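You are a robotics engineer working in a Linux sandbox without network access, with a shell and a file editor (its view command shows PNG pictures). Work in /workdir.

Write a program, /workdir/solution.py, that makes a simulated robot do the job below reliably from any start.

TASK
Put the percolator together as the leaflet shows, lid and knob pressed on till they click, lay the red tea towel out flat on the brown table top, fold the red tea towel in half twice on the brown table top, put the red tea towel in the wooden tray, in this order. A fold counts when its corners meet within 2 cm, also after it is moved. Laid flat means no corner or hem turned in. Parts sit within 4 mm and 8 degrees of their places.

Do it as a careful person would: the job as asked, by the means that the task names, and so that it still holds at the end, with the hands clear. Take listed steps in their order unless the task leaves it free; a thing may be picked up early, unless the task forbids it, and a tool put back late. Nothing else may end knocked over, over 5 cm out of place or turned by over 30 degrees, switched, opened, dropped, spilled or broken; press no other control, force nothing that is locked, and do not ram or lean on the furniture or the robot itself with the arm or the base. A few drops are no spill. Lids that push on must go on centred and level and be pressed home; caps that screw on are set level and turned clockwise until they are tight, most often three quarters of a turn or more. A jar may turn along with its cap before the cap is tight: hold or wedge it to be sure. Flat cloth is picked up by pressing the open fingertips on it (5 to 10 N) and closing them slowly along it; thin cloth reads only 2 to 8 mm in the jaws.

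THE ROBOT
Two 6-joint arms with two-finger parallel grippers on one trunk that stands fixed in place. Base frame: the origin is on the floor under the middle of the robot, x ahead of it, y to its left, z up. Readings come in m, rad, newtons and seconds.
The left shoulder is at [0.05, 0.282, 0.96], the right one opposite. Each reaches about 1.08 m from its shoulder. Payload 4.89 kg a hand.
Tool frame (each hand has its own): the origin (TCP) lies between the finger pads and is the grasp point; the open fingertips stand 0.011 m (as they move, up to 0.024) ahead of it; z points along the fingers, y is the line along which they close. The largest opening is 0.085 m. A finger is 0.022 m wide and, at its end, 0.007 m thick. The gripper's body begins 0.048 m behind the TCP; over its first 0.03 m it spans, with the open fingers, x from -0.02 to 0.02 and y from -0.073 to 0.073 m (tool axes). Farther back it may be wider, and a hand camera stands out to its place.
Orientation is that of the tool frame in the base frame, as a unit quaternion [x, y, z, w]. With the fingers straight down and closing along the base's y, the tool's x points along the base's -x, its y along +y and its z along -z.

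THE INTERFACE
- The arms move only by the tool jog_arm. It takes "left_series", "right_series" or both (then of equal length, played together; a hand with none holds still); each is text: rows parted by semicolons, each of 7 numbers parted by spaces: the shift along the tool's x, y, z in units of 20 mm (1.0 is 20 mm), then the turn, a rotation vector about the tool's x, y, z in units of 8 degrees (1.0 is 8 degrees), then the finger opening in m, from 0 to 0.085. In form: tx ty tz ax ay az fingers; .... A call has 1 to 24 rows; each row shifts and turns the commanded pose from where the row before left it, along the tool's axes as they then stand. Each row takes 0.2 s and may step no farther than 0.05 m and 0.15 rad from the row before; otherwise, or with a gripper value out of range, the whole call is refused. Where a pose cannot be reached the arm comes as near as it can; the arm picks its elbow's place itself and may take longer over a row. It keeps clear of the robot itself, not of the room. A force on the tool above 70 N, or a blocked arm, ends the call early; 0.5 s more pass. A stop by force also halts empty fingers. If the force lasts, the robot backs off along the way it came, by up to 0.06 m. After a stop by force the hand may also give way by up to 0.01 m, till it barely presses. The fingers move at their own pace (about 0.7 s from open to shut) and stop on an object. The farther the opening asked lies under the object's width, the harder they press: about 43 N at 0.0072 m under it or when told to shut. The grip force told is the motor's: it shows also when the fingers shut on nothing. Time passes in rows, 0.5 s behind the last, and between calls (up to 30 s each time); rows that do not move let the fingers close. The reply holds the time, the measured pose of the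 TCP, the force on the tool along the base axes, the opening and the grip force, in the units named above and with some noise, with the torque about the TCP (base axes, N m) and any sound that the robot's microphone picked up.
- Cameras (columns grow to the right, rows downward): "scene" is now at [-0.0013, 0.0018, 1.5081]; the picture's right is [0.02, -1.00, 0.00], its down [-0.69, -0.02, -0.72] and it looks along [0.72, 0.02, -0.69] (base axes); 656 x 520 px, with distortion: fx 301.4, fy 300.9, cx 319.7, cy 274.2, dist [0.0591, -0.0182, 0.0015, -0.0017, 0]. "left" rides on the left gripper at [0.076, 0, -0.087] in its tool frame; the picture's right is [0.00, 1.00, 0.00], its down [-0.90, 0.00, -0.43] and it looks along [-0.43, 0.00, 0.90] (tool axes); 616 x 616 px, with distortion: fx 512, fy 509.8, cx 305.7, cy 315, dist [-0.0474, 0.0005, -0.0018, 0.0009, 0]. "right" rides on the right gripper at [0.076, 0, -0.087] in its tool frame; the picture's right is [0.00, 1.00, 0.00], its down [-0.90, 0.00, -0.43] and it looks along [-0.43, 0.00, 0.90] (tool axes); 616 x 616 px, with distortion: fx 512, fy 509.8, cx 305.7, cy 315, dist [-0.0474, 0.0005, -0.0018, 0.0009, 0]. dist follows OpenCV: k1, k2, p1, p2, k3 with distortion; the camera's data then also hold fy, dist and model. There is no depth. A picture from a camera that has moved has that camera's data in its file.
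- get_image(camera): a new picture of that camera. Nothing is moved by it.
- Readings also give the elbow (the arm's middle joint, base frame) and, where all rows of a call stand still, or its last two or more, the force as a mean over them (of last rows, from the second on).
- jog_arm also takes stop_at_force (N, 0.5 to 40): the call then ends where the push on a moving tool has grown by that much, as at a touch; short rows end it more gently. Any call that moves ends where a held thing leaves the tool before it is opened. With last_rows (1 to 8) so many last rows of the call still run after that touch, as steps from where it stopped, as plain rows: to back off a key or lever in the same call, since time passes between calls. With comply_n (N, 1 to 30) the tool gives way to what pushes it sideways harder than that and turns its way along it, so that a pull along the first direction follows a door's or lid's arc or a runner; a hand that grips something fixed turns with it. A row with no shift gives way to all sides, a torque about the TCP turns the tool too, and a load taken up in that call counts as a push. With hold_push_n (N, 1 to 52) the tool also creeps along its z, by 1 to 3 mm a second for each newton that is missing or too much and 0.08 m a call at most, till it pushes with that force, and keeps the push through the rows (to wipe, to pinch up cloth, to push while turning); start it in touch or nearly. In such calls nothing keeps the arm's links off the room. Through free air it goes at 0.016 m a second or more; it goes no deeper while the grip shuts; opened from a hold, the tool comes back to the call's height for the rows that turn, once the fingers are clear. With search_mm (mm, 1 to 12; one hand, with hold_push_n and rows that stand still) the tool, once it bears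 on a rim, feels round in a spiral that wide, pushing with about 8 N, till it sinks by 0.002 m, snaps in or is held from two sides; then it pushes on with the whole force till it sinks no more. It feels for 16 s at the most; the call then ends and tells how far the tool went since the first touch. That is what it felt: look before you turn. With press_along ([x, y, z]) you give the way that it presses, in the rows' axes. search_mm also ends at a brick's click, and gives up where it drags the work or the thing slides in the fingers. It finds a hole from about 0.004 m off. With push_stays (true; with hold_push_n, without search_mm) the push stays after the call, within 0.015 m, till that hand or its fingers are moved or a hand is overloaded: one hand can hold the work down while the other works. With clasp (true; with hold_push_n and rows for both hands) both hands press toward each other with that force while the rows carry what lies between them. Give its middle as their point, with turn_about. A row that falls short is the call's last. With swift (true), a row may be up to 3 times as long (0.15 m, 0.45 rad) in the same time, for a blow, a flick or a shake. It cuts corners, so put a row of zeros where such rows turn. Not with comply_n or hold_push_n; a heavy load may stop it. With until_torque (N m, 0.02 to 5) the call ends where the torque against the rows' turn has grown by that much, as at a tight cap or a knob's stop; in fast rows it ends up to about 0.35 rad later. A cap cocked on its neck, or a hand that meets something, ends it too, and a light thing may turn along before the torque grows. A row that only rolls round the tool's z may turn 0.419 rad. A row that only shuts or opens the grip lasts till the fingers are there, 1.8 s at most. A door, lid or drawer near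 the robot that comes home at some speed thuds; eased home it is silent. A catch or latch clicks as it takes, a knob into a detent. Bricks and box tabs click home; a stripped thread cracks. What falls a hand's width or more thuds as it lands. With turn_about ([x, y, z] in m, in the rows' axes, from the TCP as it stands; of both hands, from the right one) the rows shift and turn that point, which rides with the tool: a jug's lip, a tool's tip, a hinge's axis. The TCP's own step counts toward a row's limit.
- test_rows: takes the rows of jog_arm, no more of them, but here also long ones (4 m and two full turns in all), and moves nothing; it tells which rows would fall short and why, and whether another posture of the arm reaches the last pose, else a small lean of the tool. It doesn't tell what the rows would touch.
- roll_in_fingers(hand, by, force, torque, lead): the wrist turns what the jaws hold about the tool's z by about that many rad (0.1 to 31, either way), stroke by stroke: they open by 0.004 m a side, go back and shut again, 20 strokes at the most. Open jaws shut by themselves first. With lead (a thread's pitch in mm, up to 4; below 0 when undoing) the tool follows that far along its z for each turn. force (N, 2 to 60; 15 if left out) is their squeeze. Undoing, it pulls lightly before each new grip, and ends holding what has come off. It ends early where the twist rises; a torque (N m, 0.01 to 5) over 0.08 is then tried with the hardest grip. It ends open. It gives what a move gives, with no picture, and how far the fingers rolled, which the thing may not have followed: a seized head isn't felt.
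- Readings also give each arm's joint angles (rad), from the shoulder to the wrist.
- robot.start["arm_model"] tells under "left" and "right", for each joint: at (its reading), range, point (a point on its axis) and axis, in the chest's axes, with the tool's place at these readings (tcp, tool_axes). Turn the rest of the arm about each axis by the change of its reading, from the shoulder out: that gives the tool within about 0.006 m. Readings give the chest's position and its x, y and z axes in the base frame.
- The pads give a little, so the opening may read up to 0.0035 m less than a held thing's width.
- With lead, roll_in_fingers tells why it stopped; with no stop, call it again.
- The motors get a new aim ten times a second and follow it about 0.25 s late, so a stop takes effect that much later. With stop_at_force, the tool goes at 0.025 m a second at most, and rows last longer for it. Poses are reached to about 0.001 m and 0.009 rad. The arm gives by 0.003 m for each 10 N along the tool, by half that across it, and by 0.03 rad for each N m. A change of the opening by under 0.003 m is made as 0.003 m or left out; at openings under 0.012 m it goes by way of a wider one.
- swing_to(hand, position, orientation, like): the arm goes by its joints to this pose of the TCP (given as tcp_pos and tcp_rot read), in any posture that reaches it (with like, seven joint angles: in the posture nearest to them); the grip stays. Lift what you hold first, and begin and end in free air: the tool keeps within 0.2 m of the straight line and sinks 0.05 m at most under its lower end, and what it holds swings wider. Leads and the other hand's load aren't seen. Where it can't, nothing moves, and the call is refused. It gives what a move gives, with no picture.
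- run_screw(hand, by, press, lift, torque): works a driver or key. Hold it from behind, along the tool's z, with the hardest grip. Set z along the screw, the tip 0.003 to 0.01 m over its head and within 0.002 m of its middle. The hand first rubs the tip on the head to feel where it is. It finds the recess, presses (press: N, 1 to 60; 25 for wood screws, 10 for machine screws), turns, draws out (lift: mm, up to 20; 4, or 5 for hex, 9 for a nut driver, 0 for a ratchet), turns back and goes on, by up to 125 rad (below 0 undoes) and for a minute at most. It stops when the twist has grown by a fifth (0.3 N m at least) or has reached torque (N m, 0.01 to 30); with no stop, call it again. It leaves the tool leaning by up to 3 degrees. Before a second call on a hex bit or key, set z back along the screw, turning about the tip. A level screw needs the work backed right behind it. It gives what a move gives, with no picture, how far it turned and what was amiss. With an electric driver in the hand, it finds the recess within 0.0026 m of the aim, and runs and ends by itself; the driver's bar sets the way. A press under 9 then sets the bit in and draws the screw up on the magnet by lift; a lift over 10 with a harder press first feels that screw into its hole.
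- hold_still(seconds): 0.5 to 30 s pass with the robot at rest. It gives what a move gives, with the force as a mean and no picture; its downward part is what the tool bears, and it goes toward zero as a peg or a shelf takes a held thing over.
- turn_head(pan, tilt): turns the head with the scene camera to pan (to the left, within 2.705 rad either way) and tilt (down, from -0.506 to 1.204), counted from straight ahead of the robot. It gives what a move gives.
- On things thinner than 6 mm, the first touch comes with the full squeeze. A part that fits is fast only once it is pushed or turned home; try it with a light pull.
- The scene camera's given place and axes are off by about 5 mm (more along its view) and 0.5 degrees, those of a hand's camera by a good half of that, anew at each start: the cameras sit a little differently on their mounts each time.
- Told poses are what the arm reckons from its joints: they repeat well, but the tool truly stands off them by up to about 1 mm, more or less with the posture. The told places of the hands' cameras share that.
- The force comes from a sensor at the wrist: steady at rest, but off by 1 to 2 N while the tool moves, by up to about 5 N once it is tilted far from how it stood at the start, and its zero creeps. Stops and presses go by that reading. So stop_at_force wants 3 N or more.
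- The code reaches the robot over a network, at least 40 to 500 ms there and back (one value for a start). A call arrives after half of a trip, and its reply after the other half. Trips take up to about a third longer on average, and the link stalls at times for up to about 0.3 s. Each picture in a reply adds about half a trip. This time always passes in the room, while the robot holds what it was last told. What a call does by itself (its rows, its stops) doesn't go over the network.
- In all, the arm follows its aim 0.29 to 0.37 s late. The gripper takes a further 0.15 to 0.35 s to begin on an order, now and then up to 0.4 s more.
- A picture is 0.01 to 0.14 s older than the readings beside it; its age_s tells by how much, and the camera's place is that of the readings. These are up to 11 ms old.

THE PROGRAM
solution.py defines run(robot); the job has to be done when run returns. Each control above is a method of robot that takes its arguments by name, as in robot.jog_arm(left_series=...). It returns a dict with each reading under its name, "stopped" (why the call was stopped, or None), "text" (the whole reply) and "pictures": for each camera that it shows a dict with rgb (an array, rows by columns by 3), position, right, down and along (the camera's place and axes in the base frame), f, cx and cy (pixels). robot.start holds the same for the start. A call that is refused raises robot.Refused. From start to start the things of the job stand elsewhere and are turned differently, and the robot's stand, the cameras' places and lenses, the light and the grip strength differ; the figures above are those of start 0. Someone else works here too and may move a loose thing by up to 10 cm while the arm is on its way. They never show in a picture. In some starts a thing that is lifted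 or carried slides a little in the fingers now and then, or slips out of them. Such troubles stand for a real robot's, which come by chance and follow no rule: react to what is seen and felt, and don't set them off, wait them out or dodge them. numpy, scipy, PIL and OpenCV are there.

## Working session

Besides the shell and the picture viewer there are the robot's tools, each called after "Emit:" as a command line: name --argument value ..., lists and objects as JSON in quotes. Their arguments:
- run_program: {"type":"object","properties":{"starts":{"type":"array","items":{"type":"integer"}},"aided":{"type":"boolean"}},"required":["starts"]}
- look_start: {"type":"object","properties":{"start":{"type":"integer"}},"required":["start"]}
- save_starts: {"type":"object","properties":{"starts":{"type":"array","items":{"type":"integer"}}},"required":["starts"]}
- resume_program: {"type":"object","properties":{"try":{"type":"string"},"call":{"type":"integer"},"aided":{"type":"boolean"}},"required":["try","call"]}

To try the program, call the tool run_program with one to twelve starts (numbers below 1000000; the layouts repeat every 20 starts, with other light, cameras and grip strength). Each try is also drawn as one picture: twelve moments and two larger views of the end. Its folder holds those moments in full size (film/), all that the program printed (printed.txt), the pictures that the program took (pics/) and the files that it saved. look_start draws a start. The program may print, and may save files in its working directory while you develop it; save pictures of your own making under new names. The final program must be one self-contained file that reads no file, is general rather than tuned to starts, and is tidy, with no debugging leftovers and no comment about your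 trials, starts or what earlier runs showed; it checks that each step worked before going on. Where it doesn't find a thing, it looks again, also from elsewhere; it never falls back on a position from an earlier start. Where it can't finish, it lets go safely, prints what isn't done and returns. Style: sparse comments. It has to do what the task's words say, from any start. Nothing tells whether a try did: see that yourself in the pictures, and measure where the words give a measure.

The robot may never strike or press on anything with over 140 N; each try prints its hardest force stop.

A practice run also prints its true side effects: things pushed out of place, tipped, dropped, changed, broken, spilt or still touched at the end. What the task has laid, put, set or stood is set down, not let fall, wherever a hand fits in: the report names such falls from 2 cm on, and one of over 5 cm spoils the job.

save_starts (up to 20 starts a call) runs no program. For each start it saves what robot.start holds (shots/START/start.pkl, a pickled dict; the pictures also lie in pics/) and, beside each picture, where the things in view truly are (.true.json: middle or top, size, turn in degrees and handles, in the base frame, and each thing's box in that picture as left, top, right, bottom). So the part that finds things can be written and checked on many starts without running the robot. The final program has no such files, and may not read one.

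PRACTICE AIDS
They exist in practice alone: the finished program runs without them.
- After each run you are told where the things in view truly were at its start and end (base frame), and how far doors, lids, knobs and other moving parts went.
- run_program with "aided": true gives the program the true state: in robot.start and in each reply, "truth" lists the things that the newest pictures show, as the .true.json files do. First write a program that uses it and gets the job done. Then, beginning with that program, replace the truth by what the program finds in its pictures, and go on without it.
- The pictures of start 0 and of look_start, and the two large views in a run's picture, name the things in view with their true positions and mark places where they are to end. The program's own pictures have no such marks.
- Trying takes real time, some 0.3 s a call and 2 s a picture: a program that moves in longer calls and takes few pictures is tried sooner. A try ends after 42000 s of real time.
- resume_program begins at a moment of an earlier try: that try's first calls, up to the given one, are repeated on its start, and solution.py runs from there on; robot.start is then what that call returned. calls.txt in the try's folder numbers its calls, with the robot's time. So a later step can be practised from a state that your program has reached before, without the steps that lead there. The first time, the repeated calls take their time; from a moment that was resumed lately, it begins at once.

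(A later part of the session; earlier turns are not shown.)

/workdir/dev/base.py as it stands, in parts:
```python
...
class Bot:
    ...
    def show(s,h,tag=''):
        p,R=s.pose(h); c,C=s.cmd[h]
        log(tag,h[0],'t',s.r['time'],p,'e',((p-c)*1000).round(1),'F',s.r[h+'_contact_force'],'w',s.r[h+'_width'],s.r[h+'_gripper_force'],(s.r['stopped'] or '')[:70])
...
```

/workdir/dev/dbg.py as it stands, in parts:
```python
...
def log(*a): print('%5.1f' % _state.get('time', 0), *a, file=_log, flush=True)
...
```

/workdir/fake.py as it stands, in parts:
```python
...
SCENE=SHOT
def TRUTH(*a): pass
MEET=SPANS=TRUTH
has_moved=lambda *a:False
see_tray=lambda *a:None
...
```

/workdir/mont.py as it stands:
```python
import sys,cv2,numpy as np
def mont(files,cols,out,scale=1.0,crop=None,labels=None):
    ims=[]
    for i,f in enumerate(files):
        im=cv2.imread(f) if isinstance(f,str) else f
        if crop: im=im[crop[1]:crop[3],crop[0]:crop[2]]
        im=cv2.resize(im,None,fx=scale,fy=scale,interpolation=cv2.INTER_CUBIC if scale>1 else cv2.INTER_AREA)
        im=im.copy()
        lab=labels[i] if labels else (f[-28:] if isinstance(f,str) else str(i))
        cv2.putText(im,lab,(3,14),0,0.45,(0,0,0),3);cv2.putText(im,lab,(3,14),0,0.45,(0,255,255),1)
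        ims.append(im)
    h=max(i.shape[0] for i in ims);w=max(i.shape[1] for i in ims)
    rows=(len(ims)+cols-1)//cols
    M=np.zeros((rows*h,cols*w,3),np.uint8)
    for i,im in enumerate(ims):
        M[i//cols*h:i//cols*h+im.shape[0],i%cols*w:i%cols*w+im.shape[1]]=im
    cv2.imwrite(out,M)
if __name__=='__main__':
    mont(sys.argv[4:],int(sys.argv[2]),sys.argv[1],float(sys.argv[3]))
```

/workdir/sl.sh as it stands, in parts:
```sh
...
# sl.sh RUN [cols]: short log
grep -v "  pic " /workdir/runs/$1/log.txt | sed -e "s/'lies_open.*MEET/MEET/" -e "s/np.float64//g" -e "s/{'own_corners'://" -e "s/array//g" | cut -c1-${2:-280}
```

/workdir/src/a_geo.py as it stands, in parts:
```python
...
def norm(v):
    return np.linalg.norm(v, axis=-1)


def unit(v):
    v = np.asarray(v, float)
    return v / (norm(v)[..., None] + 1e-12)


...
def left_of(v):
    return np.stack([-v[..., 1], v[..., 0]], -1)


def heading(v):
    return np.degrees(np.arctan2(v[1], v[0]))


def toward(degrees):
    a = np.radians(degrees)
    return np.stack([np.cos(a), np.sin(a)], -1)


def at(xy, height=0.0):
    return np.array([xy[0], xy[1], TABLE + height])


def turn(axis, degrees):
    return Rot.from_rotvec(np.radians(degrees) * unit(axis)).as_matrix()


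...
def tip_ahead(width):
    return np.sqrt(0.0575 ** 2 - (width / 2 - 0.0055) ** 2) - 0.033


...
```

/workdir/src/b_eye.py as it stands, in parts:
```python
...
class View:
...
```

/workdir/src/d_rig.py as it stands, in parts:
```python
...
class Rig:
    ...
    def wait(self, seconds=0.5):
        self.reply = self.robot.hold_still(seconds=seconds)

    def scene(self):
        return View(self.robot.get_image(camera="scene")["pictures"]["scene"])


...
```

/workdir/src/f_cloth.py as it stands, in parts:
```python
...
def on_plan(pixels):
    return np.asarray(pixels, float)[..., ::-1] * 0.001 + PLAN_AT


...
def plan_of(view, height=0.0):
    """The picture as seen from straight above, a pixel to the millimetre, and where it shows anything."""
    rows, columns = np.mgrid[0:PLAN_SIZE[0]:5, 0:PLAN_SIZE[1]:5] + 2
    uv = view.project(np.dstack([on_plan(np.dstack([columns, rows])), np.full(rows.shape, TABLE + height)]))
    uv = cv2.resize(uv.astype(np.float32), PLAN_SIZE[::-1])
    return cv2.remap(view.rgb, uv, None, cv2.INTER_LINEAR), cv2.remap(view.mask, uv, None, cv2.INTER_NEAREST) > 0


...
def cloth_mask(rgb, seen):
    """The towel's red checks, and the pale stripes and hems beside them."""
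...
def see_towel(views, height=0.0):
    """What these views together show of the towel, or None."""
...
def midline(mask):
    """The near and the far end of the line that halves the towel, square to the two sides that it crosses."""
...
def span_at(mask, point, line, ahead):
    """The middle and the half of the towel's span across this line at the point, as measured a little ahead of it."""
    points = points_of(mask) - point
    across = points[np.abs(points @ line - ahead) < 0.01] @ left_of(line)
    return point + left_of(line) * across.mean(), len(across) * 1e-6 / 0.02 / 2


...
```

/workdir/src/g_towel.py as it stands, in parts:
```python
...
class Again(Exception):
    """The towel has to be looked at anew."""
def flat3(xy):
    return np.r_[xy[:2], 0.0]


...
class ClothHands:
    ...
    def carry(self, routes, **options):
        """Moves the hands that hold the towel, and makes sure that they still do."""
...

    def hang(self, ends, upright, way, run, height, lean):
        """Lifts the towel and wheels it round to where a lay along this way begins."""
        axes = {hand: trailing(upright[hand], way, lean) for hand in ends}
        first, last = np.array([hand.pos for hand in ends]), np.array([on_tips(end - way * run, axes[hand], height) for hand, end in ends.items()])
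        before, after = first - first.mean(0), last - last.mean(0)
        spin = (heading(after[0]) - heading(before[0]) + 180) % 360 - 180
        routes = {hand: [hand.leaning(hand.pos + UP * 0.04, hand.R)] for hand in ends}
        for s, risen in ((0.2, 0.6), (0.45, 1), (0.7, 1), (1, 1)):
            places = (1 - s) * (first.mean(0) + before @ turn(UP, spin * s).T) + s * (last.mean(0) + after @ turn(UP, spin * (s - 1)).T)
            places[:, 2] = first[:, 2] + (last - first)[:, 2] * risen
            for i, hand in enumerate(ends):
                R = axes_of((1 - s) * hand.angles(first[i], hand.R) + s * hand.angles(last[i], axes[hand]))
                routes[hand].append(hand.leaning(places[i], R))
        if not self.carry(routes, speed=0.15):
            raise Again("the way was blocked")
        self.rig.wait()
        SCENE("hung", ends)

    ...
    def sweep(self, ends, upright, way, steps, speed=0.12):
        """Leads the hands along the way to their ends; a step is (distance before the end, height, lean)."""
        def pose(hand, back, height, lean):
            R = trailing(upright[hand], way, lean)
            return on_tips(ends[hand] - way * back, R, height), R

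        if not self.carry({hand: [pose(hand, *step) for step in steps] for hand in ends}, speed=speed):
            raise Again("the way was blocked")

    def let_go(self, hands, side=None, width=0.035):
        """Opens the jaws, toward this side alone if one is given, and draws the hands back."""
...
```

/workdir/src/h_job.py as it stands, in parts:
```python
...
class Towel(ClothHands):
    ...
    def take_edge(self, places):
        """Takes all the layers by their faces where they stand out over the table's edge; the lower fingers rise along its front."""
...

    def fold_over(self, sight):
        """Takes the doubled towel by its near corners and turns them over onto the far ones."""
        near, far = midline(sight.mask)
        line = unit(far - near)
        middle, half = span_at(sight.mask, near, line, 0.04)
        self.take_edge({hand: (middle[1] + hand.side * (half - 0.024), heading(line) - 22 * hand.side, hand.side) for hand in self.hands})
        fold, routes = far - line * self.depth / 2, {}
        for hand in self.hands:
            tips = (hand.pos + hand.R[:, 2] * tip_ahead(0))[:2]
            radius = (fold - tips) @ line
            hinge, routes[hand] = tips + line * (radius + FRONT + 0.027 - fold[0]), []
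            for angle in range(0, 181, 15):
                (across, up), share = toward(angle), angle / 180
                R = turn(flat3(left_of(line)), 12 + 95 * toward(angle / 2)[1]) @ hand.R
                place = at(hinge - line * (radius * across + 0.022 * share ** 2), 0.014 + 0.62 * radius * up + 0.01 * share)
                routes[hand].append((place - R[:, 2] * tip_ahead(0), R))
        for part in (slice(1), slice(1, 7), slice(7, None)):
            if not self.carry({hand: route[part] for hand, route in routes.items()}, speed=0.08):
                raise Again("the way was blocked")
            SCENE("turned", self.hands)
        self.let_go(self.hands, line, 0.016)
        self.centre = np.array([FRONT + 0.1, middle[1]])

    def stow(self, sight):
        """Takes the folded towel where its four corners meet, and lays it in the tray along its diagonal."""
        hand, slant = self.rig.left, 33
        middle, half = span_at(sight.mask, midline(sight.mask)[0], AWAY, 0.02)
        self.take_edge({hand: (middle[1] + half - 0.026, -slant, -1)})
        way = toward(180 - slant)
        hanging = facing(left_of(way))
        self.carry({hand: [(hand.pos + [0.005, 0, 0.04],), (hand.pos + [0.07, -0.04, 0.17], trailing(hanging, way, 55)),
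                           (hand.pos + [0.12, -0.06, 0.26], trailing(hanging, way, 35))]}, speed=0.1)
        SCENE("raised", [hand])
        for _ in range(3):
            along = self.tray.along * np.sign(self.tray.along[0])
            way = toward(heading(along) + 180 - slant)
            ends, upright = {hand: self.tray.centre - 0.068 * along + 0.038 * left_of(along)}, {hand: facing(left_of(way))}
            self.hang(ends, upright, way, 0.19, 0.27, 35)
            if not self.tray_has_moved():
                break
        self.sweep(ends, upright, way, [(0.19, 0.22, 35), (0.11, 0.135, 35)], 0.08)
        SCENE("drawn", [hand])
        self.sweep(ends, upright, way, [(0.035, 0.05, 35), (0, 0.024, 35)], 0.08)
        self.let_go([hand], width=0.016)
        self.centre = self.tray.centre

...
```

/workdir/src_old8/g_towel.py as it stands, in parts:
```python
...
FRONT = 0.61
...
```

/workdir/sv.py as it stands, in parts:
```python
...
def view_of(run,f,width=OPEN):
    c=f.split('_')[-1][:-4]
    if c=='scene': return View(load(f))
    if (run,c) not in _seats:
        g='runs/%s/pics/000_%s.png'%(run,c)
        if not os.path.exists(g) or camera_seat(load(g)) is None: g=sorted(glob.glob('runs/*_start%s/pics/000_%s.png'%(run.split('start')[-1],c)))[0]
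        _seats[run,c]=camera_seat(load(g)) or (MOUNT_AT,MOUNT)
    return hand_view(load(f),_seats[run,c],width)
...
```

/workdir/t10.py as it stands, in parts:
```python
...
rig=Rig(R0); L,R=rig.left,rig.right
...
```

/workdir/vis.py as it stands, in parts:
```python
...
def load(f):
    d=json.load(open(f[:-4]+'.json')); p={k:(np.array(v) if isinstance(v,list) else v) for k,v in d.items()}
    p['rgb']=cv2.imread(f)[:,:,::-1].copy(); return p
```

View /workdir/v/a.png

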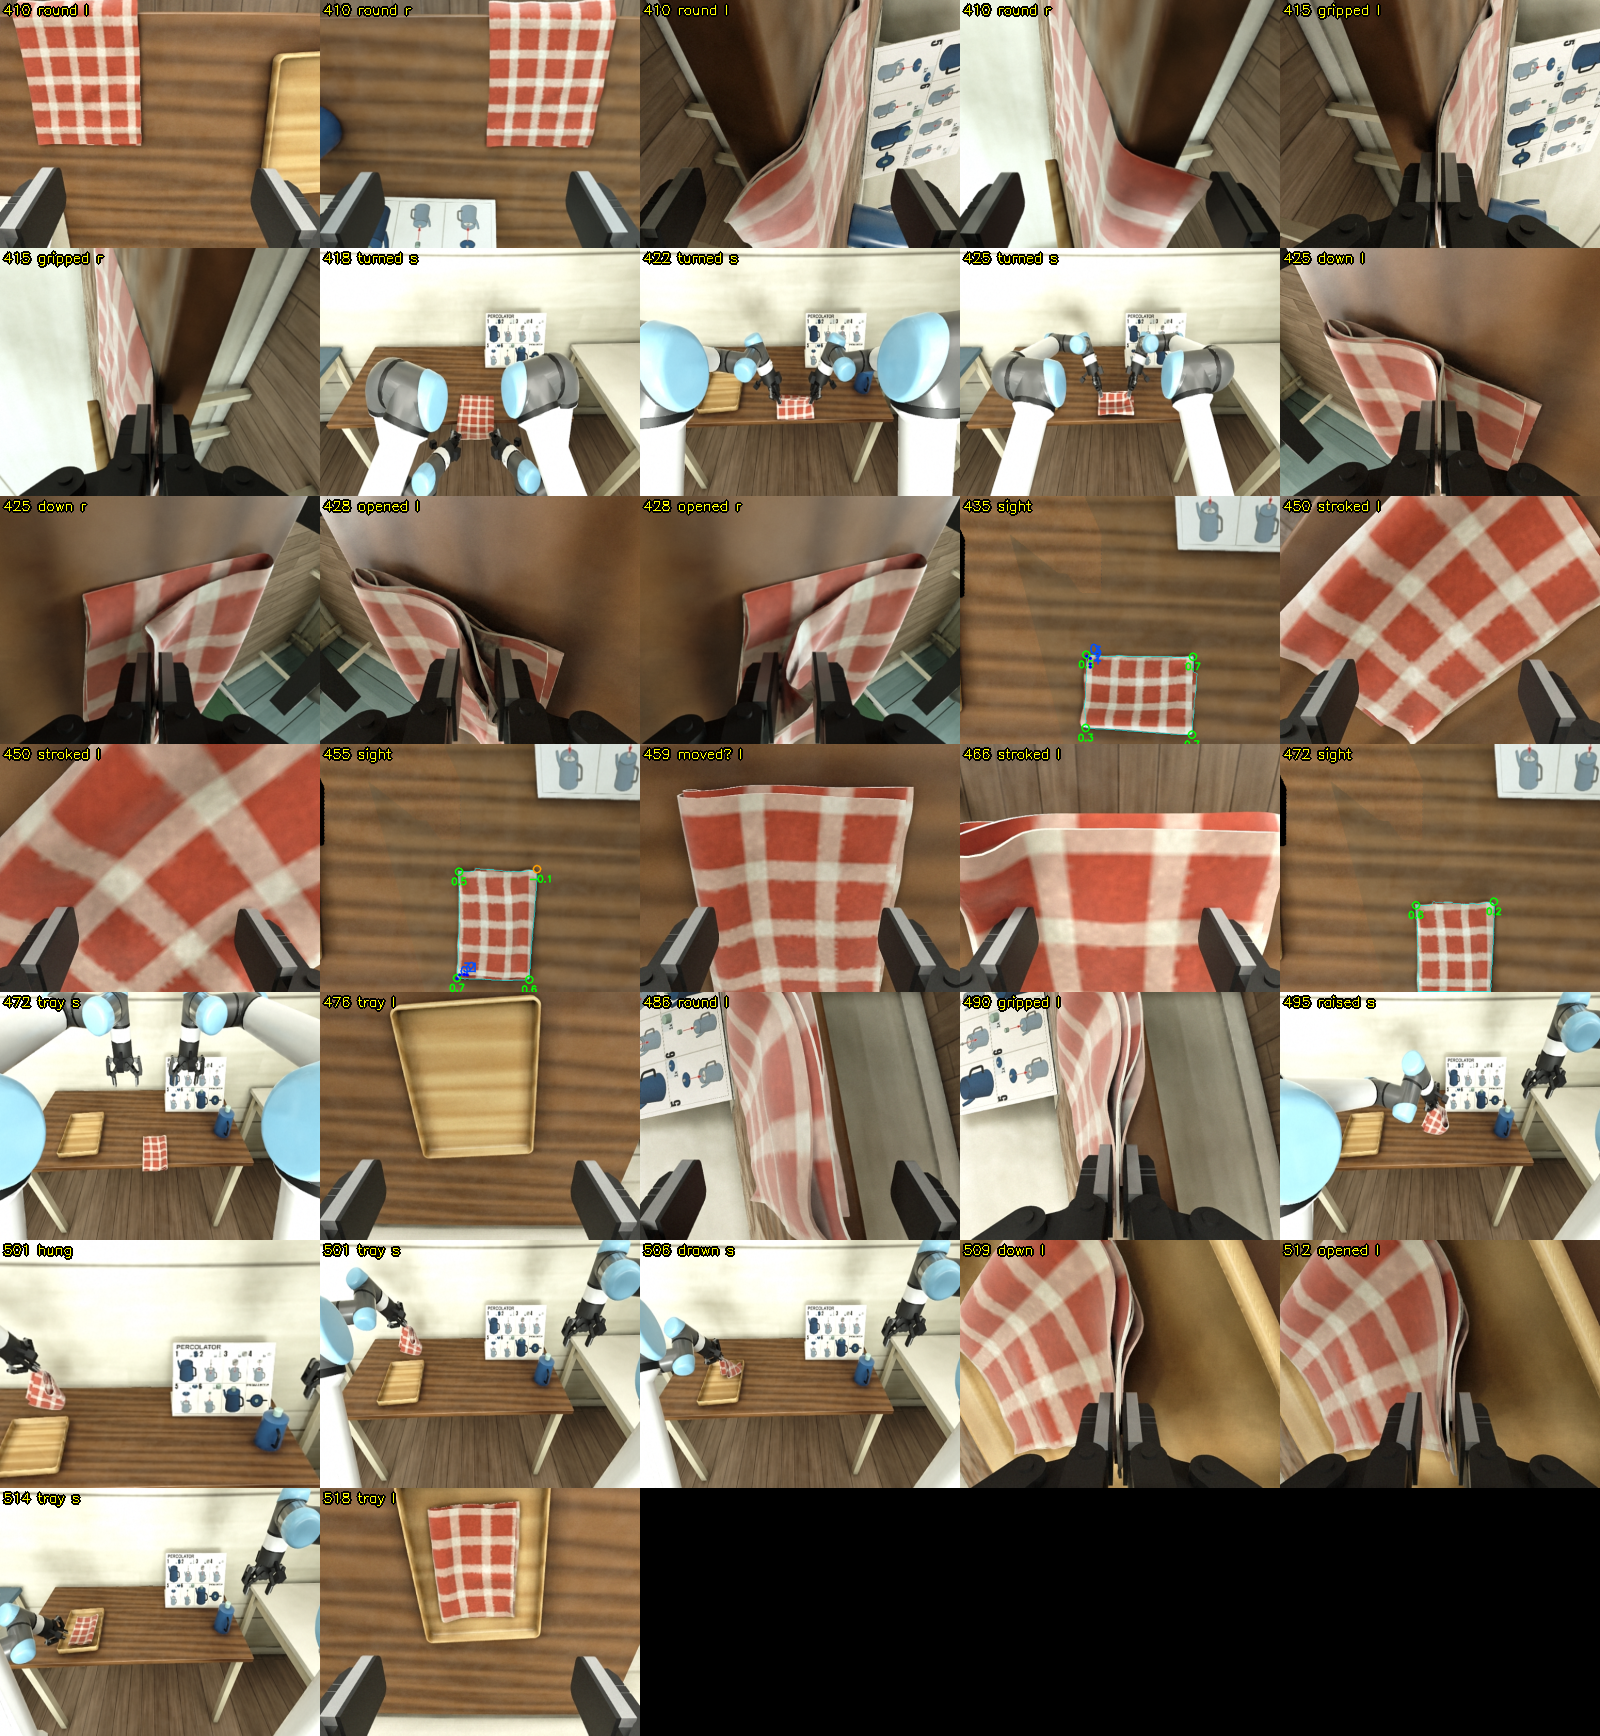

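```bash
cd /workdir; grep -B3 " down\| opened" runs/041_start55/log.txt | grep pic | head -6; ls runs/041_start55/pics | tr '\n' ' ' | sed 's/[0-9]*_[a-z]*.json//g;s/[0-9]*_[a-z]*.true.json//g' | cut -c1-600; cat big.py
```

```text
425.1   pic 19 left
425.1   pic 20 right
427.9   pic 22 left
427.9   pic 23 right
505.5   pic 64 scene
509.0   pic 66 left
 258_left.png  259_right.png  264_left.png  265_right.png  268_left.png  269_right.png  272_scene.png  274_scene.png  276_scene.png  277_left.png  278_right.png  280_left.png  281_right.png  284_left.png  285_right.png  287_left.png  292_left.png  295_left.png  296_right.png  298_left.png  301_left.png  304_left.png  305_right.png  306_scene.png  308_left.png  312_left.png  315_left.png  317_scene.png  320_scene.png  321_scene.png  323_scene.png  325_left.png  327_left.png  329_scene.png  331_left.png 
# big.py RUN n n n ... : pictures at a larger size
import sys,glob
from mont import mont
import cv2
fs=[glob.glob('runs/%s/pics/%03d_*.png'%(sys.argv[1],int(n)))[0] for n in sys.argv[2:]]
cols=2 if len(fs) in(2,4) else 3
mont([cv2.resize(cv2.imread(f),(616,616)) for f in fs],cols,'v/a.png',min(1.25,1500/cols/616),labels=[f.split('/')[-1][:-4] for f in fs])
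```

```bash
cd /workdir && python3 - <<'E'
import cv2,glob,numpy as np
from mont import mont
ims=[];lab=[]
for run,ns in (('041_start55',(277,278,280,281)),):
    for n in ns:
        f=glob.glob('runs/%s/pics/%03d_*.png'%(run,n))[0]; im=cv2.imread(f)
        c=im[130:400,20:340] if 'left' in f else im[130:400,280:600]
        ims.append(cv2.resize(c,None,fx=2.4,fy=2.4,interpolation=cv2.INTER_CUBIC)); lab.append(f[-12:-4])
mont(ims,2,'v/a.png',1,labels=lab)
E
```

```text
(no output)
```

View /workdir/v/a.png

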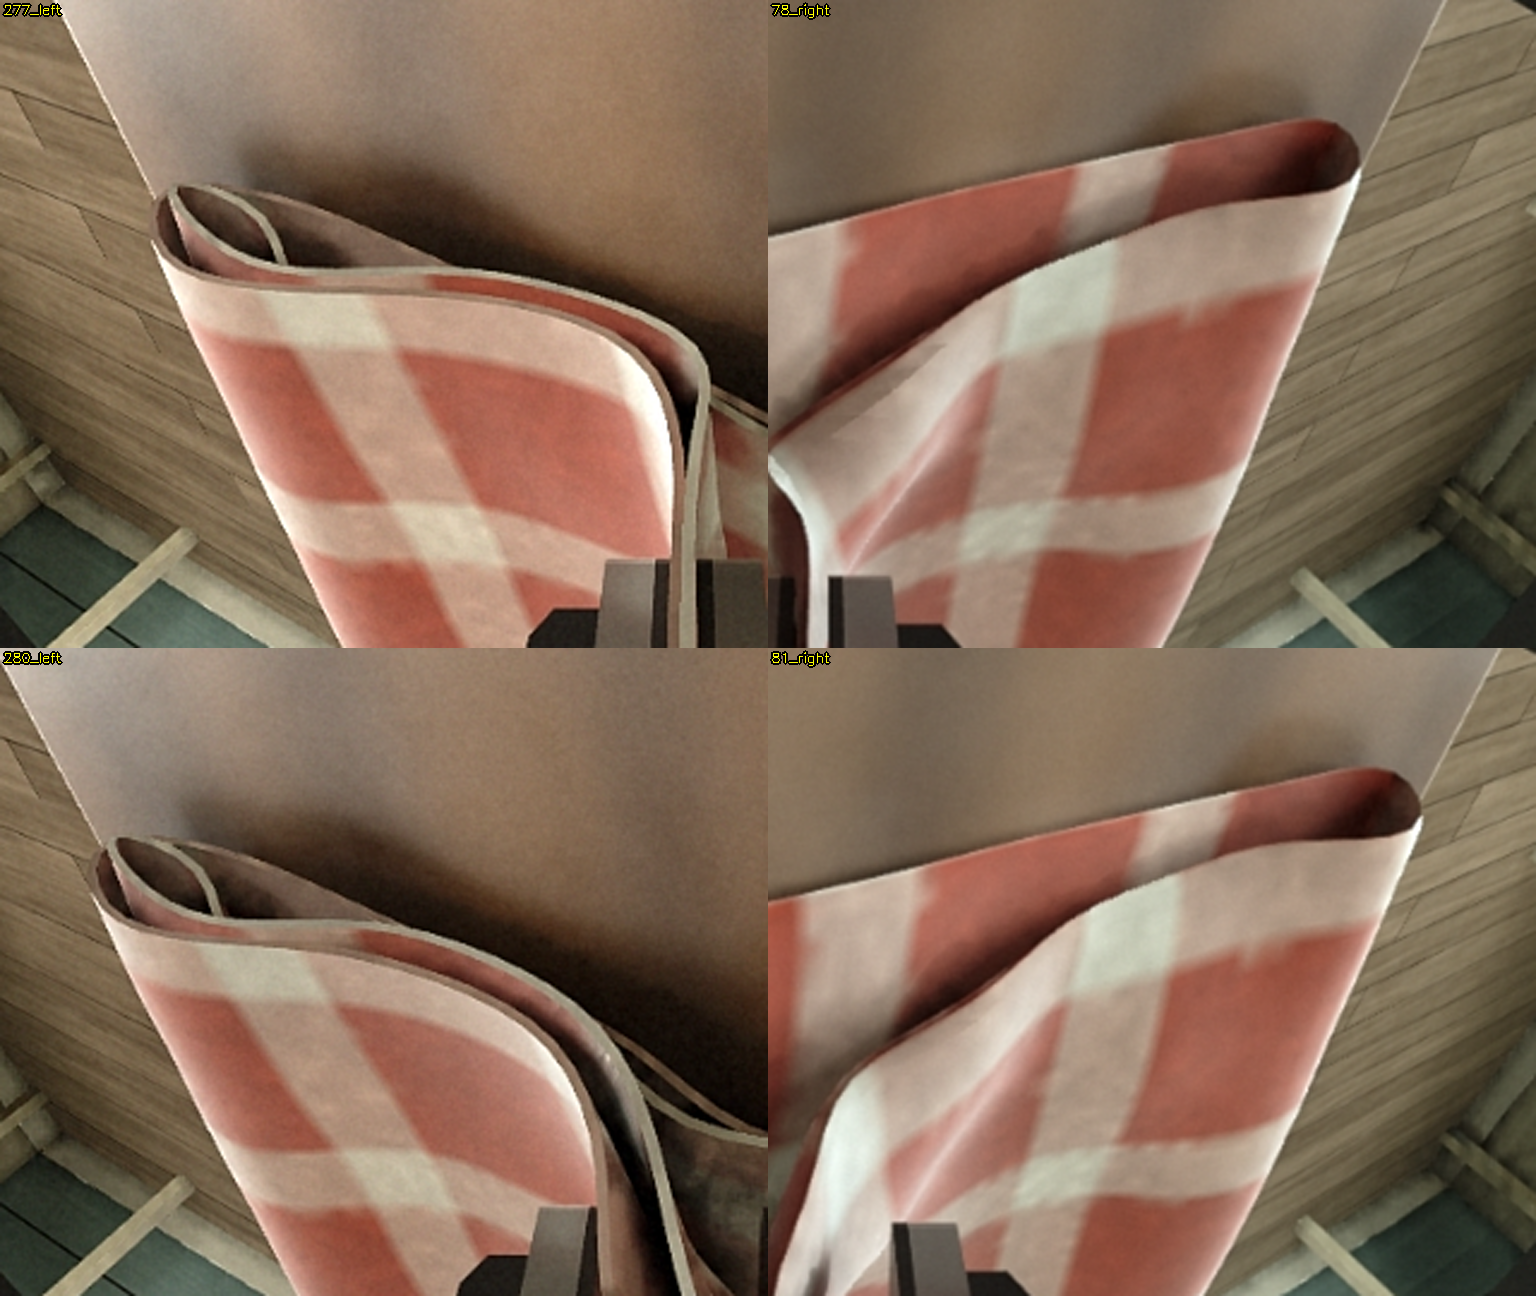

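```bash
cd /workdir && cat >> src/f_cloth.py <<'E'


def far_edge(mask):
    """The middle and the outward normal of the towel's far edge."""
    columns = np.flatnonzero(mask.sum(0) > 0.6 * mask.sum(0).max())[12:-12]
    x, y = on_plan(np.c_[columns, len(mask) - mask[::-1, columns].argmax(0)]).T
    return np.array([x.mean(), y.mean()]), unit([1, -np.polyfit(y, x, 1)[0]])
E
cat > t29.py <<'E'
exec(open('sv.py').read().split("if __name__")[0])
for run,n in (('041_start55',272),('041_start55',306),('040_start55',None)):
    fs=sorted(glob.glob('runs/%s/pics/*scene.png'%run)); f=fs[0] if n is None else 'runs/%s/pics/%d_scene.png'%(run,n)
    v=View(load(f)); m,_=cloth_mask(*plan_of(v)); p,l=far_edge(m); print(f,p,heading(l),m.sum())
for n in (258,304):
    vs=[view_of('041_start55',glob.glob('runs/041_start55/pics/%d_*.png'%k)[0]) for k in (n,n+1)]
    s=see_towel(vs); p,l=far_edge(s.mask); a,b=midline(s.mask); print(p,heading(l),b,heading(b-a))
E
python3 t29.py
```

```text
runs/041_start55/pics/272_scene.png [ 0.7638 -0.0195] -4.4717722564070925 32680
runs/041_start55/pics/306_scene.png [ 0.7883 -0.011 ] 1.776919437393099 27012
runs/040_start55/pics/270_scene.png [ 0.7657 -0.0175] -2.958292343635388 33183
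[ 0.8456 -0.0195] -1.0592355183733546 [ 0.8454 -0.0205] -0.4599447922927072
[ 0.7796 -0.02  ] -0.23636994832743488 [ 0.7796 -0.0211] -0.5697737257507942
```

```bash
cd /workdir && python3 - <<'E'
s=open('src/f_cloth.py').read()
a=s.index('def far_edge')
s=s[:a]+'''def far_edge(view):
    """The middle (x, y) and the heading of the towel's far edge; zeros if it doesn't show."""
    mask, _ = cloth_mask(*plan_of(view))
    columns = np.flatnonzero(mask.sum(0) > 0.6 * mask.sum(0).max())[12:-12]
    if len(columns) < 100:
        return np.zeros(3)
    x, y = on_plan(np.c_[columns, len(mask) - mask[::-1, columns].argmax(0)]).T
    return np.array([x.mean(), y.mean(), -np.degrees(np.polyfit(y, x, 1)[0])])
'''
open('src/f_cloth.py','w').write(s)
s=open('src/h_job.py').read()
a=s.index('    def fold_over'); b=s.index('    def stow(self')
s=s[:a]+'''    def fold_over(self, sight):
        """Takes the doubled towel by its near corners, draws it closer, and turns them over onto the far ones."""
        near, far = midline(sight.mask)
        line, before = unit(far - near), far_edge(self.rig.scene())
        middle, half = span_at(sight.mask, near, line, 0.04)
        self.take_edge({hand: (middle[1] + hand.side * (half - 0.024), heading(line) - 22 * hand.side, hand.side) for hand in self.hands})
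        pull = line * (FRONT + 0.032 + self.depth / 2 - far[0])
        self.lead({hand: [(hand.pos + [*pull, 0.014], turn(Y, 12) @ hand.R)] for hand in self.hands}, 0.08)
        self.rig.wait()
        change = far_edge(self.rig.scene()) - before
        log("drawn", pull, change, TRUTH("red tea towel"))
        if norm(change[:2] - pull) < 0.03 and abs(change[2]) < 8:
            pull, line = change[:2], toward(heading(line) + change[2])
        routes = {hand: [] for hand in self.hands}
        for hand in self.hands:
            tips = (hand.pos + hand.R[:, 2] * tip_ahead(0))[:2]
            radius = (far + pull - tips) @ line - self.depth / 2
            for angle in range(15, 181, 15):
                (across, up), share = toward(angle), angle / 180
                R = turn(flat3(left_of(line)), 95 * toward(angle / 2)[1]) @ hand.R
                place = at(tips + line * (radius * (1 - across) - 0.023 * share ** 1.5), 0.014 + 0.62 * radius * up + 0.01 * share)
                routes[hand].append((place - R[:, 2] * tip_ahead(0), R))
        self.lead(routes, 0.08)
        SCENE("turned", self.hands)
        self.let_go(self.hands, line, 0.016)
        self.centre = np.array([FRONT + 0.1, middle[1]])

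'''+s[b:]
open('src/h_job.py','w').write(s)
s=open('src/g_towel.py').read()
def rep(a,b):
    global s
    assert a in s,a
    s=s.replace(a,b)
rep('''    def hang(self''','''    def lead(self, routes, speed):
        if not self.carry(routes, speed=speed):
            raise Again("the way was blocked")

    def hang(self''')
rep('''        if not self.carry(routes, speed=0.15):
            raise Again("the way was blocked")
''','''        self.lead(routes, 0.15)
''')
rep('''        if not self.carry({hand: [pose(hand, *step) for step in steps] for hand in ends}, speed=speed):
            raise Again("the way was blocked")
''','''        self.lead({hand: [pose(hand, *step) for step in steps] for hand in ends}, speed)
''')
open('src/g_towel.py','w').write(s)
E
sed -i 's/^has_moved=/far_edge=lambda v:np.zeros(3)\nhas_moved=/' fake.py; ONLY="fold2" python3 fake.py 9 16 3 | cut -c1-200; cat flow.sh; ./flow.sh 037 | cut -c1-400; cat t21.py t19.py
```

```text
9 fold2 None t=26 (0.043, 'left', [0.742, 0.067, 0.779], 97) gap (0.103, 13, 5, 2) 0 [] []
16 fold2 None t=26 (0.032, 'left', [0.744, 0.067, 0.778], 97) gap (0.103, 13, 5, 2) 0 [] []
3 fold2 None t=26 (0.054, 'right', [0.777, -0.128, 0.819], -96) gap (0.103, 13, 5, 2) 0 [] []
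#!/bin/bash
# flow.sh RUNNO : one line of steps per start
cd /workdir; for d in runs/$1_*; do python3 - $d <<'P'
import sys,re
o=[]
for l in open(sys.argv[1]+'/log.txt'):
    w=l.split(); 
    if len(w)<2: continue
    t=w[0].split('.')[0]; k=w[1]
    if k=='==' and w[2] in('first','second'): o.append('| %s %s'%(t,w[2][0].upper()+w[2][1:3]))
    elif k=='==' and w[2]=='hem': o.append('| %s Hem%s'%(t,'FLAT' if w[4]=='True' else 'near' if w[3]=='True' else 'far'))
    elif k=='heap': o.append('| %s heap'%t)
    elif k=='taut': o.append('%.2f'%float(w[2]))
    elif k=='covered': o.append('c'+w[2])
    elif k=='AGAIN': o.append('!'+'_'.join(w[2:])[:26].replace('the_',''))
    elif k=='flat?' and float(w[2])>0.85: o.append('f'+w[2])
    elif k=='folded?': m=re.search(r'MEET \[(.*)\]',l); o.append('|| %s FOLD[%s]'%(t,m and ','.join(x for x in m.group(1).split() if int(x)<100)))
    elif k=='!!' and 'snap' not in l and 'as much' not in l: o.append('!!'+l.split("[")[1][1:30].replace(' ','_'))
print(sys.argv[1][-4:],' '.join(o))
P
done
t112 | 152 Fir | 190 Sec 0.42 c0.0 | 261 heap | 281 Fir | 321 Sec 0.38 c0.41 | 371 Sec 0.36 c0.87 | 419 HemFLAT 0.38 f0.999 || 512 FOLD[6,7] !!stopped_in_row_3_(right_hand) || 625 FOLD[3,3,4,4,5,8] || 691 FOLD[6,8,10,10,11,13] | 715 heap | 738 Fir | 776 Sec
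t113 | 174 Fir | 215 Sec 0.45 c0.53 | 272 Sec 0.37 c1.0 f0.855 | 323 HemFLAT 0.38 f0.983 || 424 FOLD[4,4] !!stopped_in_row_3_(right_hand) || 548 FOLD[3,5,6,8,9,10] || 616 FOLD[2,8,8,10,12,14]
t114 | 165 heap | 186 Fir | 223 Sec 0.37 c0.4 | 270 Sec 0.38 c0.31 | 316 Sec 0.40 c0.0 | 365 Sec 0.41 c0.01 | 414 Sec 0.36 c0.0 | 459 Sec 0.36 c0.04 | 508 Sec 0.37 c0.0 | 554 Sec !!right_hand_out_of_reach,_appr 0.34 c0.0 | 599 Sec 0.36 c0.0 | 646 Sec 0.37 c0.0 | 693 Sec 0.42 c0.27 | 743 Sec 0.34 c0.88 | 790 HemFLAT
t115 | 157 heap | 178 Fir | 214 Sec 0.42 c0.08 | 262 Sec 0.32 c0.17 | 306 Sec 0.37 c0.06 | 351 Sec 0.39 c0.35 | 399 Sec 0.39 c0.7 | 446 Sec 0.41 c0.23 | 493 Sec 0.38 c0.87 | 538 Hemnear 0.38 c0.91 | 584 Hemnear 0.38 c0.92 | 630 Hemfar 0.39 c0.73 | 678 Sec 0.43 c0.41 | 726 Sec 0.38 c0.91 | 771 Hemnear 0.37
t116 | 199 Fir | 241 Sec 0.35 c0.26 | 295 Sec 0.40 c0.04 | 347 Sec 0.45 c0.48 | 402 Sec 0.38 c0.96 f0.88 | 453 HemFLAT 0.38 f1.012 || 571 FOLD[2,5] || 691 FOLD[4,6,9,10,11,14] || 759 FOLD[7,12,13,13,13,16]
t117 | 165 Fir | 205 Sec 0.42 c0.49 | 260 Sec 0.33 c1.0 | 310 Hemnear 0.33 c0.99 | 361 Hemnear 0.32 c0.96 | 413 Hemnear 0.33 c0.96 | 465 HemFLAT 0.37 f0.978 | 521 Hemfar 0.38 c1.0 f0.879 | 576 HemFLAT 0.37 f0.966 | 633 Hemfar 0.38 c1.0 f0.889 | 688 HemFLAT 0.38 f0.999 || 791 FOLD[2,4]
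t118 | 165 Fir | 203 Sec 0.40 c0.31 | 253 Sec 0.38 c0.23 | 303 Sec 0.43 c0.0 | 354 Sec 0.44 c0.12 | 405 Sec 0.32 c0.24 | 452 Sec 0.29 c0.41 | 509 Fir | 547 Sec 0.34 c0.01 | 608 Fir | 645 Sec 0.45 c0.16 | 697 Sec 0.33 c0.78 | 741 Sec 0.45 c0.31 | 794 Sec
t119 !!heard:_thud',_'stopped_in_row | 185 Fir | 226 Sec 0.33 c0.64 | 276 Sec 0.37 c0.29 | 329 Sec 0.33 c0.89 | 381 HemFLAT 0.35 f0.887 | 439 HemFLAT 0.35 | 496 Hemfar 0.35 c1.0 f0.901 | 552 HemFLAT 0.36 f0.98 | 611 Hemfar 0.38 c1.0 f0.948 | 667 Hemfar 0.38 c1.0 f0.935 | 724 HemFLAT 0.38 f0.859 | 783 Hemfar
t120 !!stopped_in_row_5_(right_hand) | 219 heap | 255 heap | 278 Fir | 320 Sec 0.38 c0.76 | 378 Sec 0.45 c0.18 | 436 Sec 0.38 c0.95 f0.875 | 490 HemFLAT 0.38 f1.003 || 599 FOLD[8,9] !!stopped_in_row_3_(right_hand) || 727 FOLD[3,5,6,8,12,12]
t121 | 152 heap | 172 Fir | 210 Sec 0.38 c0.97 | 256 HemFLAT 0.34 f0.912 | 304 Hemfar 0.38 c1.0 f0.941 | 353 HemFLAT 0.38 f0.996 || 447 FOLD[3,3] !!stopped_in_row_3_(right_hand) || 535 FOLD[3,6,8,8,11,14] || 602 FOLD[2,6,8,9,12,12]
t122 !!heard:_thud',_'stopped_in_row
t123 | 160 Fir !!left_hand_out_of_reach,_appro | 200 Sec 0.45 c0.51 | 254 Sec 0.33 c1.0 | 301 Hemnear 0.35 c0.92 | 351 HemFLAT 0.39 f0.994 | 406 HemFLAT 0.40 f0.998 | 462 HemFLAT 0.38 f0.996 | 516 HemFLAT 0.38 f0.997 | 570 HemFLAT 0.38 f1.001 | 625 HemFLAT 0.38 f0.992 | 680 HemFLAT 0.39 f0.992 | 737 HemFLAT 0.38 f0.995 | 792 HemFLAT
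# t21.py RUN t0 t1: surveys and 'covered' views (plan) with grip widths
exec(open('sv.py').read().split("if __name__")[0])
run=sys.argv[1]; t0,t1=float(sys.argv[2]),float(sys.argv[3]); ims=[];labels=[];w=''
for e in events(run):
    if e['what']=='hung': w=' '.join(re.findall(r'\]\), ([\d.]+)\)',e['line'].split('{')[0]))
    if e['what']=='taut': w+=' g%.3f'%float(e['line'].split()[2])
    if not t0<=e['t']<=t1 or not e['pics']: continue
    if e['what']=='sight':
        fs=e['pics'][-2:]; fs=fs if len({f.split('_')[-1] for f in fs})==len(fs) else fs[-1:]
        vs=[view_of(run,f) for f in fs if 'scene' not in f]; ims.append(plan_pic(vs,e['K'],see_towel(vs))); labels.append('%.0f sight'%e['t'])
    elif e['what']=='covered':
        ims.append(plan_pic([view_of(run,e['pics'][-1])],e['K'])); labels.append('%.0f w %s'%(e['t'],w))
cols=5 if len(ims)>12 else 4 if len(ims)>6 else 3
mont(ims,cols,'v/a.png',1600/cols/620,labels=labels)
# t19.py RUN corner t0 t1 : close crops round one true corner in all hand pictures
exec(open('sv.py').read().split("if __name__")[0])
run,c,t0,t1=sys.argv[1],int(sys.argv[2]),float(sys.argv[3]),float(sys.argv[4]); ims=[];labels=[]
for e in events(run):
    if not t0<=e['t']<=t1 or e['K'] is None: continue
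    for f in e['pics'][-2:]:
        if 'scene' in f: continue
        v=view_of(run,f); p=e['K'][c]; uv=v.project(p); d=norm(p-v.pos)
        if (p-v.pos)@v.R[:,2]<0.03 or uv.min()<10 or uv.max()>606: continue
        r=int(0.06/d*512); im=cv2.getRectSubPix(v.rgb[...,::-1].copy(),(2*r,2*r),tuple(map(float,uv))); im=cv2.resize(im,(400,400),interpolation=cv2.INTER_CUBIC)
        cv2.circle(im,(200,200),3,(255,0,0),-1); ims.append(im); labels.append('%.0f %s %s'%(e['t'],e['what'],f.split('_')[-1][0]))
cols=6 if len(ims)>15 else 5
mont(ims,cols,'v/a.png',1600/cols/400,labels=labels)
```

```bash
cd /workdir && for r in runs/037_start1{12,13,16,17,21,23}; do echo -n "${r: -3}: "; grep -h " level " $r/log.txt | sed 's/np.float64//g; s/[()]//g; s/^ *[0-9.]* level //' | tr '\n' ' '; echo; done; grep -v "pic " runs/039_start115/log.txt | sed 's/array//g' | cut -c1-260
```

```text
112: [1.7] [1.1] [0.8] [1.5] [0.4] [1.9] [-0.4] [1.6] [0.0] [1.5] [0.1, 0.0] [1.2, 1.9] [-0.2] [2.1] [0.6] [1.6] [-0.6] [1.7] [0.3] [1.8] 
113: [1.0] [1.5] [-1.4] [1.4] [-0.6] [1.5] [-0.1, -0.3] [1.7, 1.7] [-0.5] [2.2] [1.8] [-0.4] 
116: [-0.2] [1.8] [0.5] [2.4] [-0.1] [1.2] [0.9] [1.5] [-0.3] [1.9] [0.1, -0.5] [1.7, 1.4] [0.0] [1.1] [1.4] [-0.6] 
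117: [1.1] [1.1] [0.1] [1.3] [-0.4] [1.6] [-0.4, -0.7] [1.5, 2.6] [-0.3, -0.4] [1.6, 2.6] [0.0, -0.4] [1.4, 2.6] [-0.2, -0.4] [1.6, 2.5] [-0.3, 0.1] [1.4, 1.4] [-0.3, -0.3] [1.7, 1.7] [-0.0, 0.0] [1.4, 1.5] [-0.2, -0.2] [1.8, 1.8] 
121: [0.9] [1.3] [-2.0] [4.6] [-0.3, 0.0] [2.8, 1.4] [-0.0, -0.3] [1.5, 0.7] [-0.5, -0.3] [1.8, 1.5] [-0.8] [1.7] 
123: [-0.7] [2.8] [-2.1] [1.9] [-0.1] [1.4] [-0.1, -0.5] [2.5, 1.6] [-0.2, -0.2] [2.2, 1.6] [0.2, -0.4] [1.5, 1.6] [0.1, 0.1] [1.6, 1.6] [-0.1, -0.6] [1.6, 1.7] [-0.0, -0.1] [1.6, 1.6] [-0.1, -0.2] [1.4, 1.7] [-0.3, -0.2] [1.6, 1.7] [-0.4, -0.4] [1.7, 1.7] 
  0.0 down [(([ 0.8874, -0.2033,  0.7858]), 4.2, ([-0., -2.,  0.]))] {'own_corners': [[0.899, -0.216, 0.752], [0.785, -0.098, 0.752], [0.863, 0.193, 0.741], [0.834, 0.038, 0.741]], 'lies_open': 0.37, 'top_z': 0.784} 
266.9 opened [(([ 0.8874, -0.2034,  0.7858]), 35.7, ([ 0., -2.,  1.]))] {'own_corners': [[0.888, -0.227, 0.741], [0.785, -0.098, 0.752], [0.863, 0.193, 0.741], [0.834, 0.038, 0.741]], 'lies_open': 0.39, 'top_z': 0.773} 
268.9 fold [ 0.784 -0.098] [-1.     -0.0069] [ 0.785 -0.098]
273.6 over [(([ 0.814 , -0.0978,  0.7709]), 0.0, ([1., 0., 1.]))] {'own_corners': [[0.888, -0.227, 0.741], [0.785, -0.098, 0.752], [0.863, 0.193, 0.741], [0.834, 0.038, 0.741]], 'lies_open': 0.39, 'top_z': 0.773} 
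277.9 swept [(([ 0.7941, -0.0977,  0.7658]), 30.4, ([ 0., -1.,  5.]))] {'own_corners': [[0.888, -0.227, 0.741], [0.772, -0.097, 0.742], [0.863, 0.193, 0.741], [0.834, 0.038, 0.741]], 'lies_open': 0.39, 'top_z': 0.773} 
280.3 up [(([ 0.7939, -0.098 ,  0.824 ]), 30.4, ([-0., -1.,  1.]))] {'own_corners': [[0.888, -0.227, 0.741], [0.776, -0.097, 0.75], [0.863, 0.193, 0.741], [0.834, 0.038, 0.741]], 'lies_open': 0.39, 'top_z': 0.773} 
284.0 later [(([ 0.7938, -0.098 ,  0.8238]), 30.4, ([-0., -1.,  1.]))] {'own_corners': [[0.888, -0.227, 0.741], [0.776, -0.097, 0.75], [0.863, 0.193, 0.741], [0.834, 0.038, 0.741]], 'lies_open': 0.39, 'top_z': 0.773} 
287.7 over [(([ 0.8141, -0.0985,  0.7718]), 0.0, ([1., 0., 1.]))] {'own_corners': [[0.888, -0.227, 0.741], [0.776, -0.097, 0.75], [0.863, 0.193, 0.741], [0.834, 0.038, 0.741]], 'lies_open': 0.39, 'top_z': 0.773} 
292.3 swept [(([ 0.7937, -0.0975,  0.7656]), 30.0, ([1., 0., 4.]))] {'own_corners': [[0.888, -0.227, 0.741], [0.77, -0.097, 0.742], [0.863, 0.193, 0.741], [0.834, 0.038, 0.741]], 'lies_open': 0.39, 'top_z': 0.773} 
294.9 pressed [(([ 0.7925, -0.0977,  0.7653]), 30.0, ([ 1., -2.,  8.]))] {'own_corners': [[0.888, -0.227, 0.741], [0.77, -0.097, 0.74], [0.863, 0.193, 0.741], [0.834, 0.038, 0.741]], 'lies_open': 0.39, 'top_z': 0.773} 
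297.3 up [(([ 0.7925, -0.0982,  0.822 ]), 30.0, ([ 0., -0.,  1.]))] {'own_corners': [[0.888, -0.227, 0.741], [0.774, -0.097, 0.75], [0.863, 0.193, 0.741], [0.834, 0.038, 0.741]], 'lies_open': 0.39, 'top_z': 0.773} 
301.1 later [(([ 0.7926, -0.0982,  0.8219]), 30.0, ([ 0., -1.,  1.]))] {'own_corners': [[0.888, -0.227, 0.741], [0.774, -0.097, 0.75], [0.863, 0.193, 0.741], [0.834, 0.038, 0.741]], 'lies_open': 0.39, 'top_z': 0.773} 
305.0 over [(([ 0.8136, -0.0979,  0.7707]), 0.0, ([0., 0., 1.]))] {'own_corners': [[0.888, -0.227, 0.741], [0.774, -0.097, 0.75], [0.863, 0.193, 0.741], [0.834, 0.038, 0.741]], 'lies_open': 0.39, 'top_z': 0.773} 
309.2 swept [(([ 0.7941, -0.0979,  0.7655]), 30.0, ([ 0., -0.,  3.]))] {'own_corners': [[0.888, -0.227, 0.741], [0.77, -0.097, 0.743], [0.863, 0.193, 0.741], [0.834, 0.038, 0.741]], 'lies_open': 0.39, 'top_z': 0.773} 
314.6 pressed [(([ 0.7923, -0.0975,  0.7643]), 31.2, ([-4., -0., 21.]))] {'own_corners': [[0.888, -0.227, 0.741], [0.772, -0.097, 0.74], [0.863, 0.193, 0.741], [0.834, 0.038, 0.741]], 'lies_open': 0.39, 'top_z': 0.773} 
316.1   !! 33 ['stopped in row 5 (right hand): the held thing left the tool; the commanded pose is now the measured one']
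316.1 up [(([ 0.7921, -0.0979,  0.7898]), 30.0, ([ 0., -0.,  0.]))] {'own_corners': [[0.888, -0.227, 0.741], [0.774, -0.098, 0.75], [0.863, 0.193, 0.741], [0.834, 0.038, 0.741]], 'lies_open': 0.39, 'top_z': 0.773} 
319.8 later [(([ 0.7923, -0.0979,  0.7897]), 30.0, ([ 0., -1.,  1.]))] {'own_corners': [[0.888, -0.227, 0.741], [0.774, -0.098, 0.75], [0.863, 0.193, 0.741], [0.834, 0.038, 0.741]], 'lies_open': 0.39, 'top_z': 0.773} 
```

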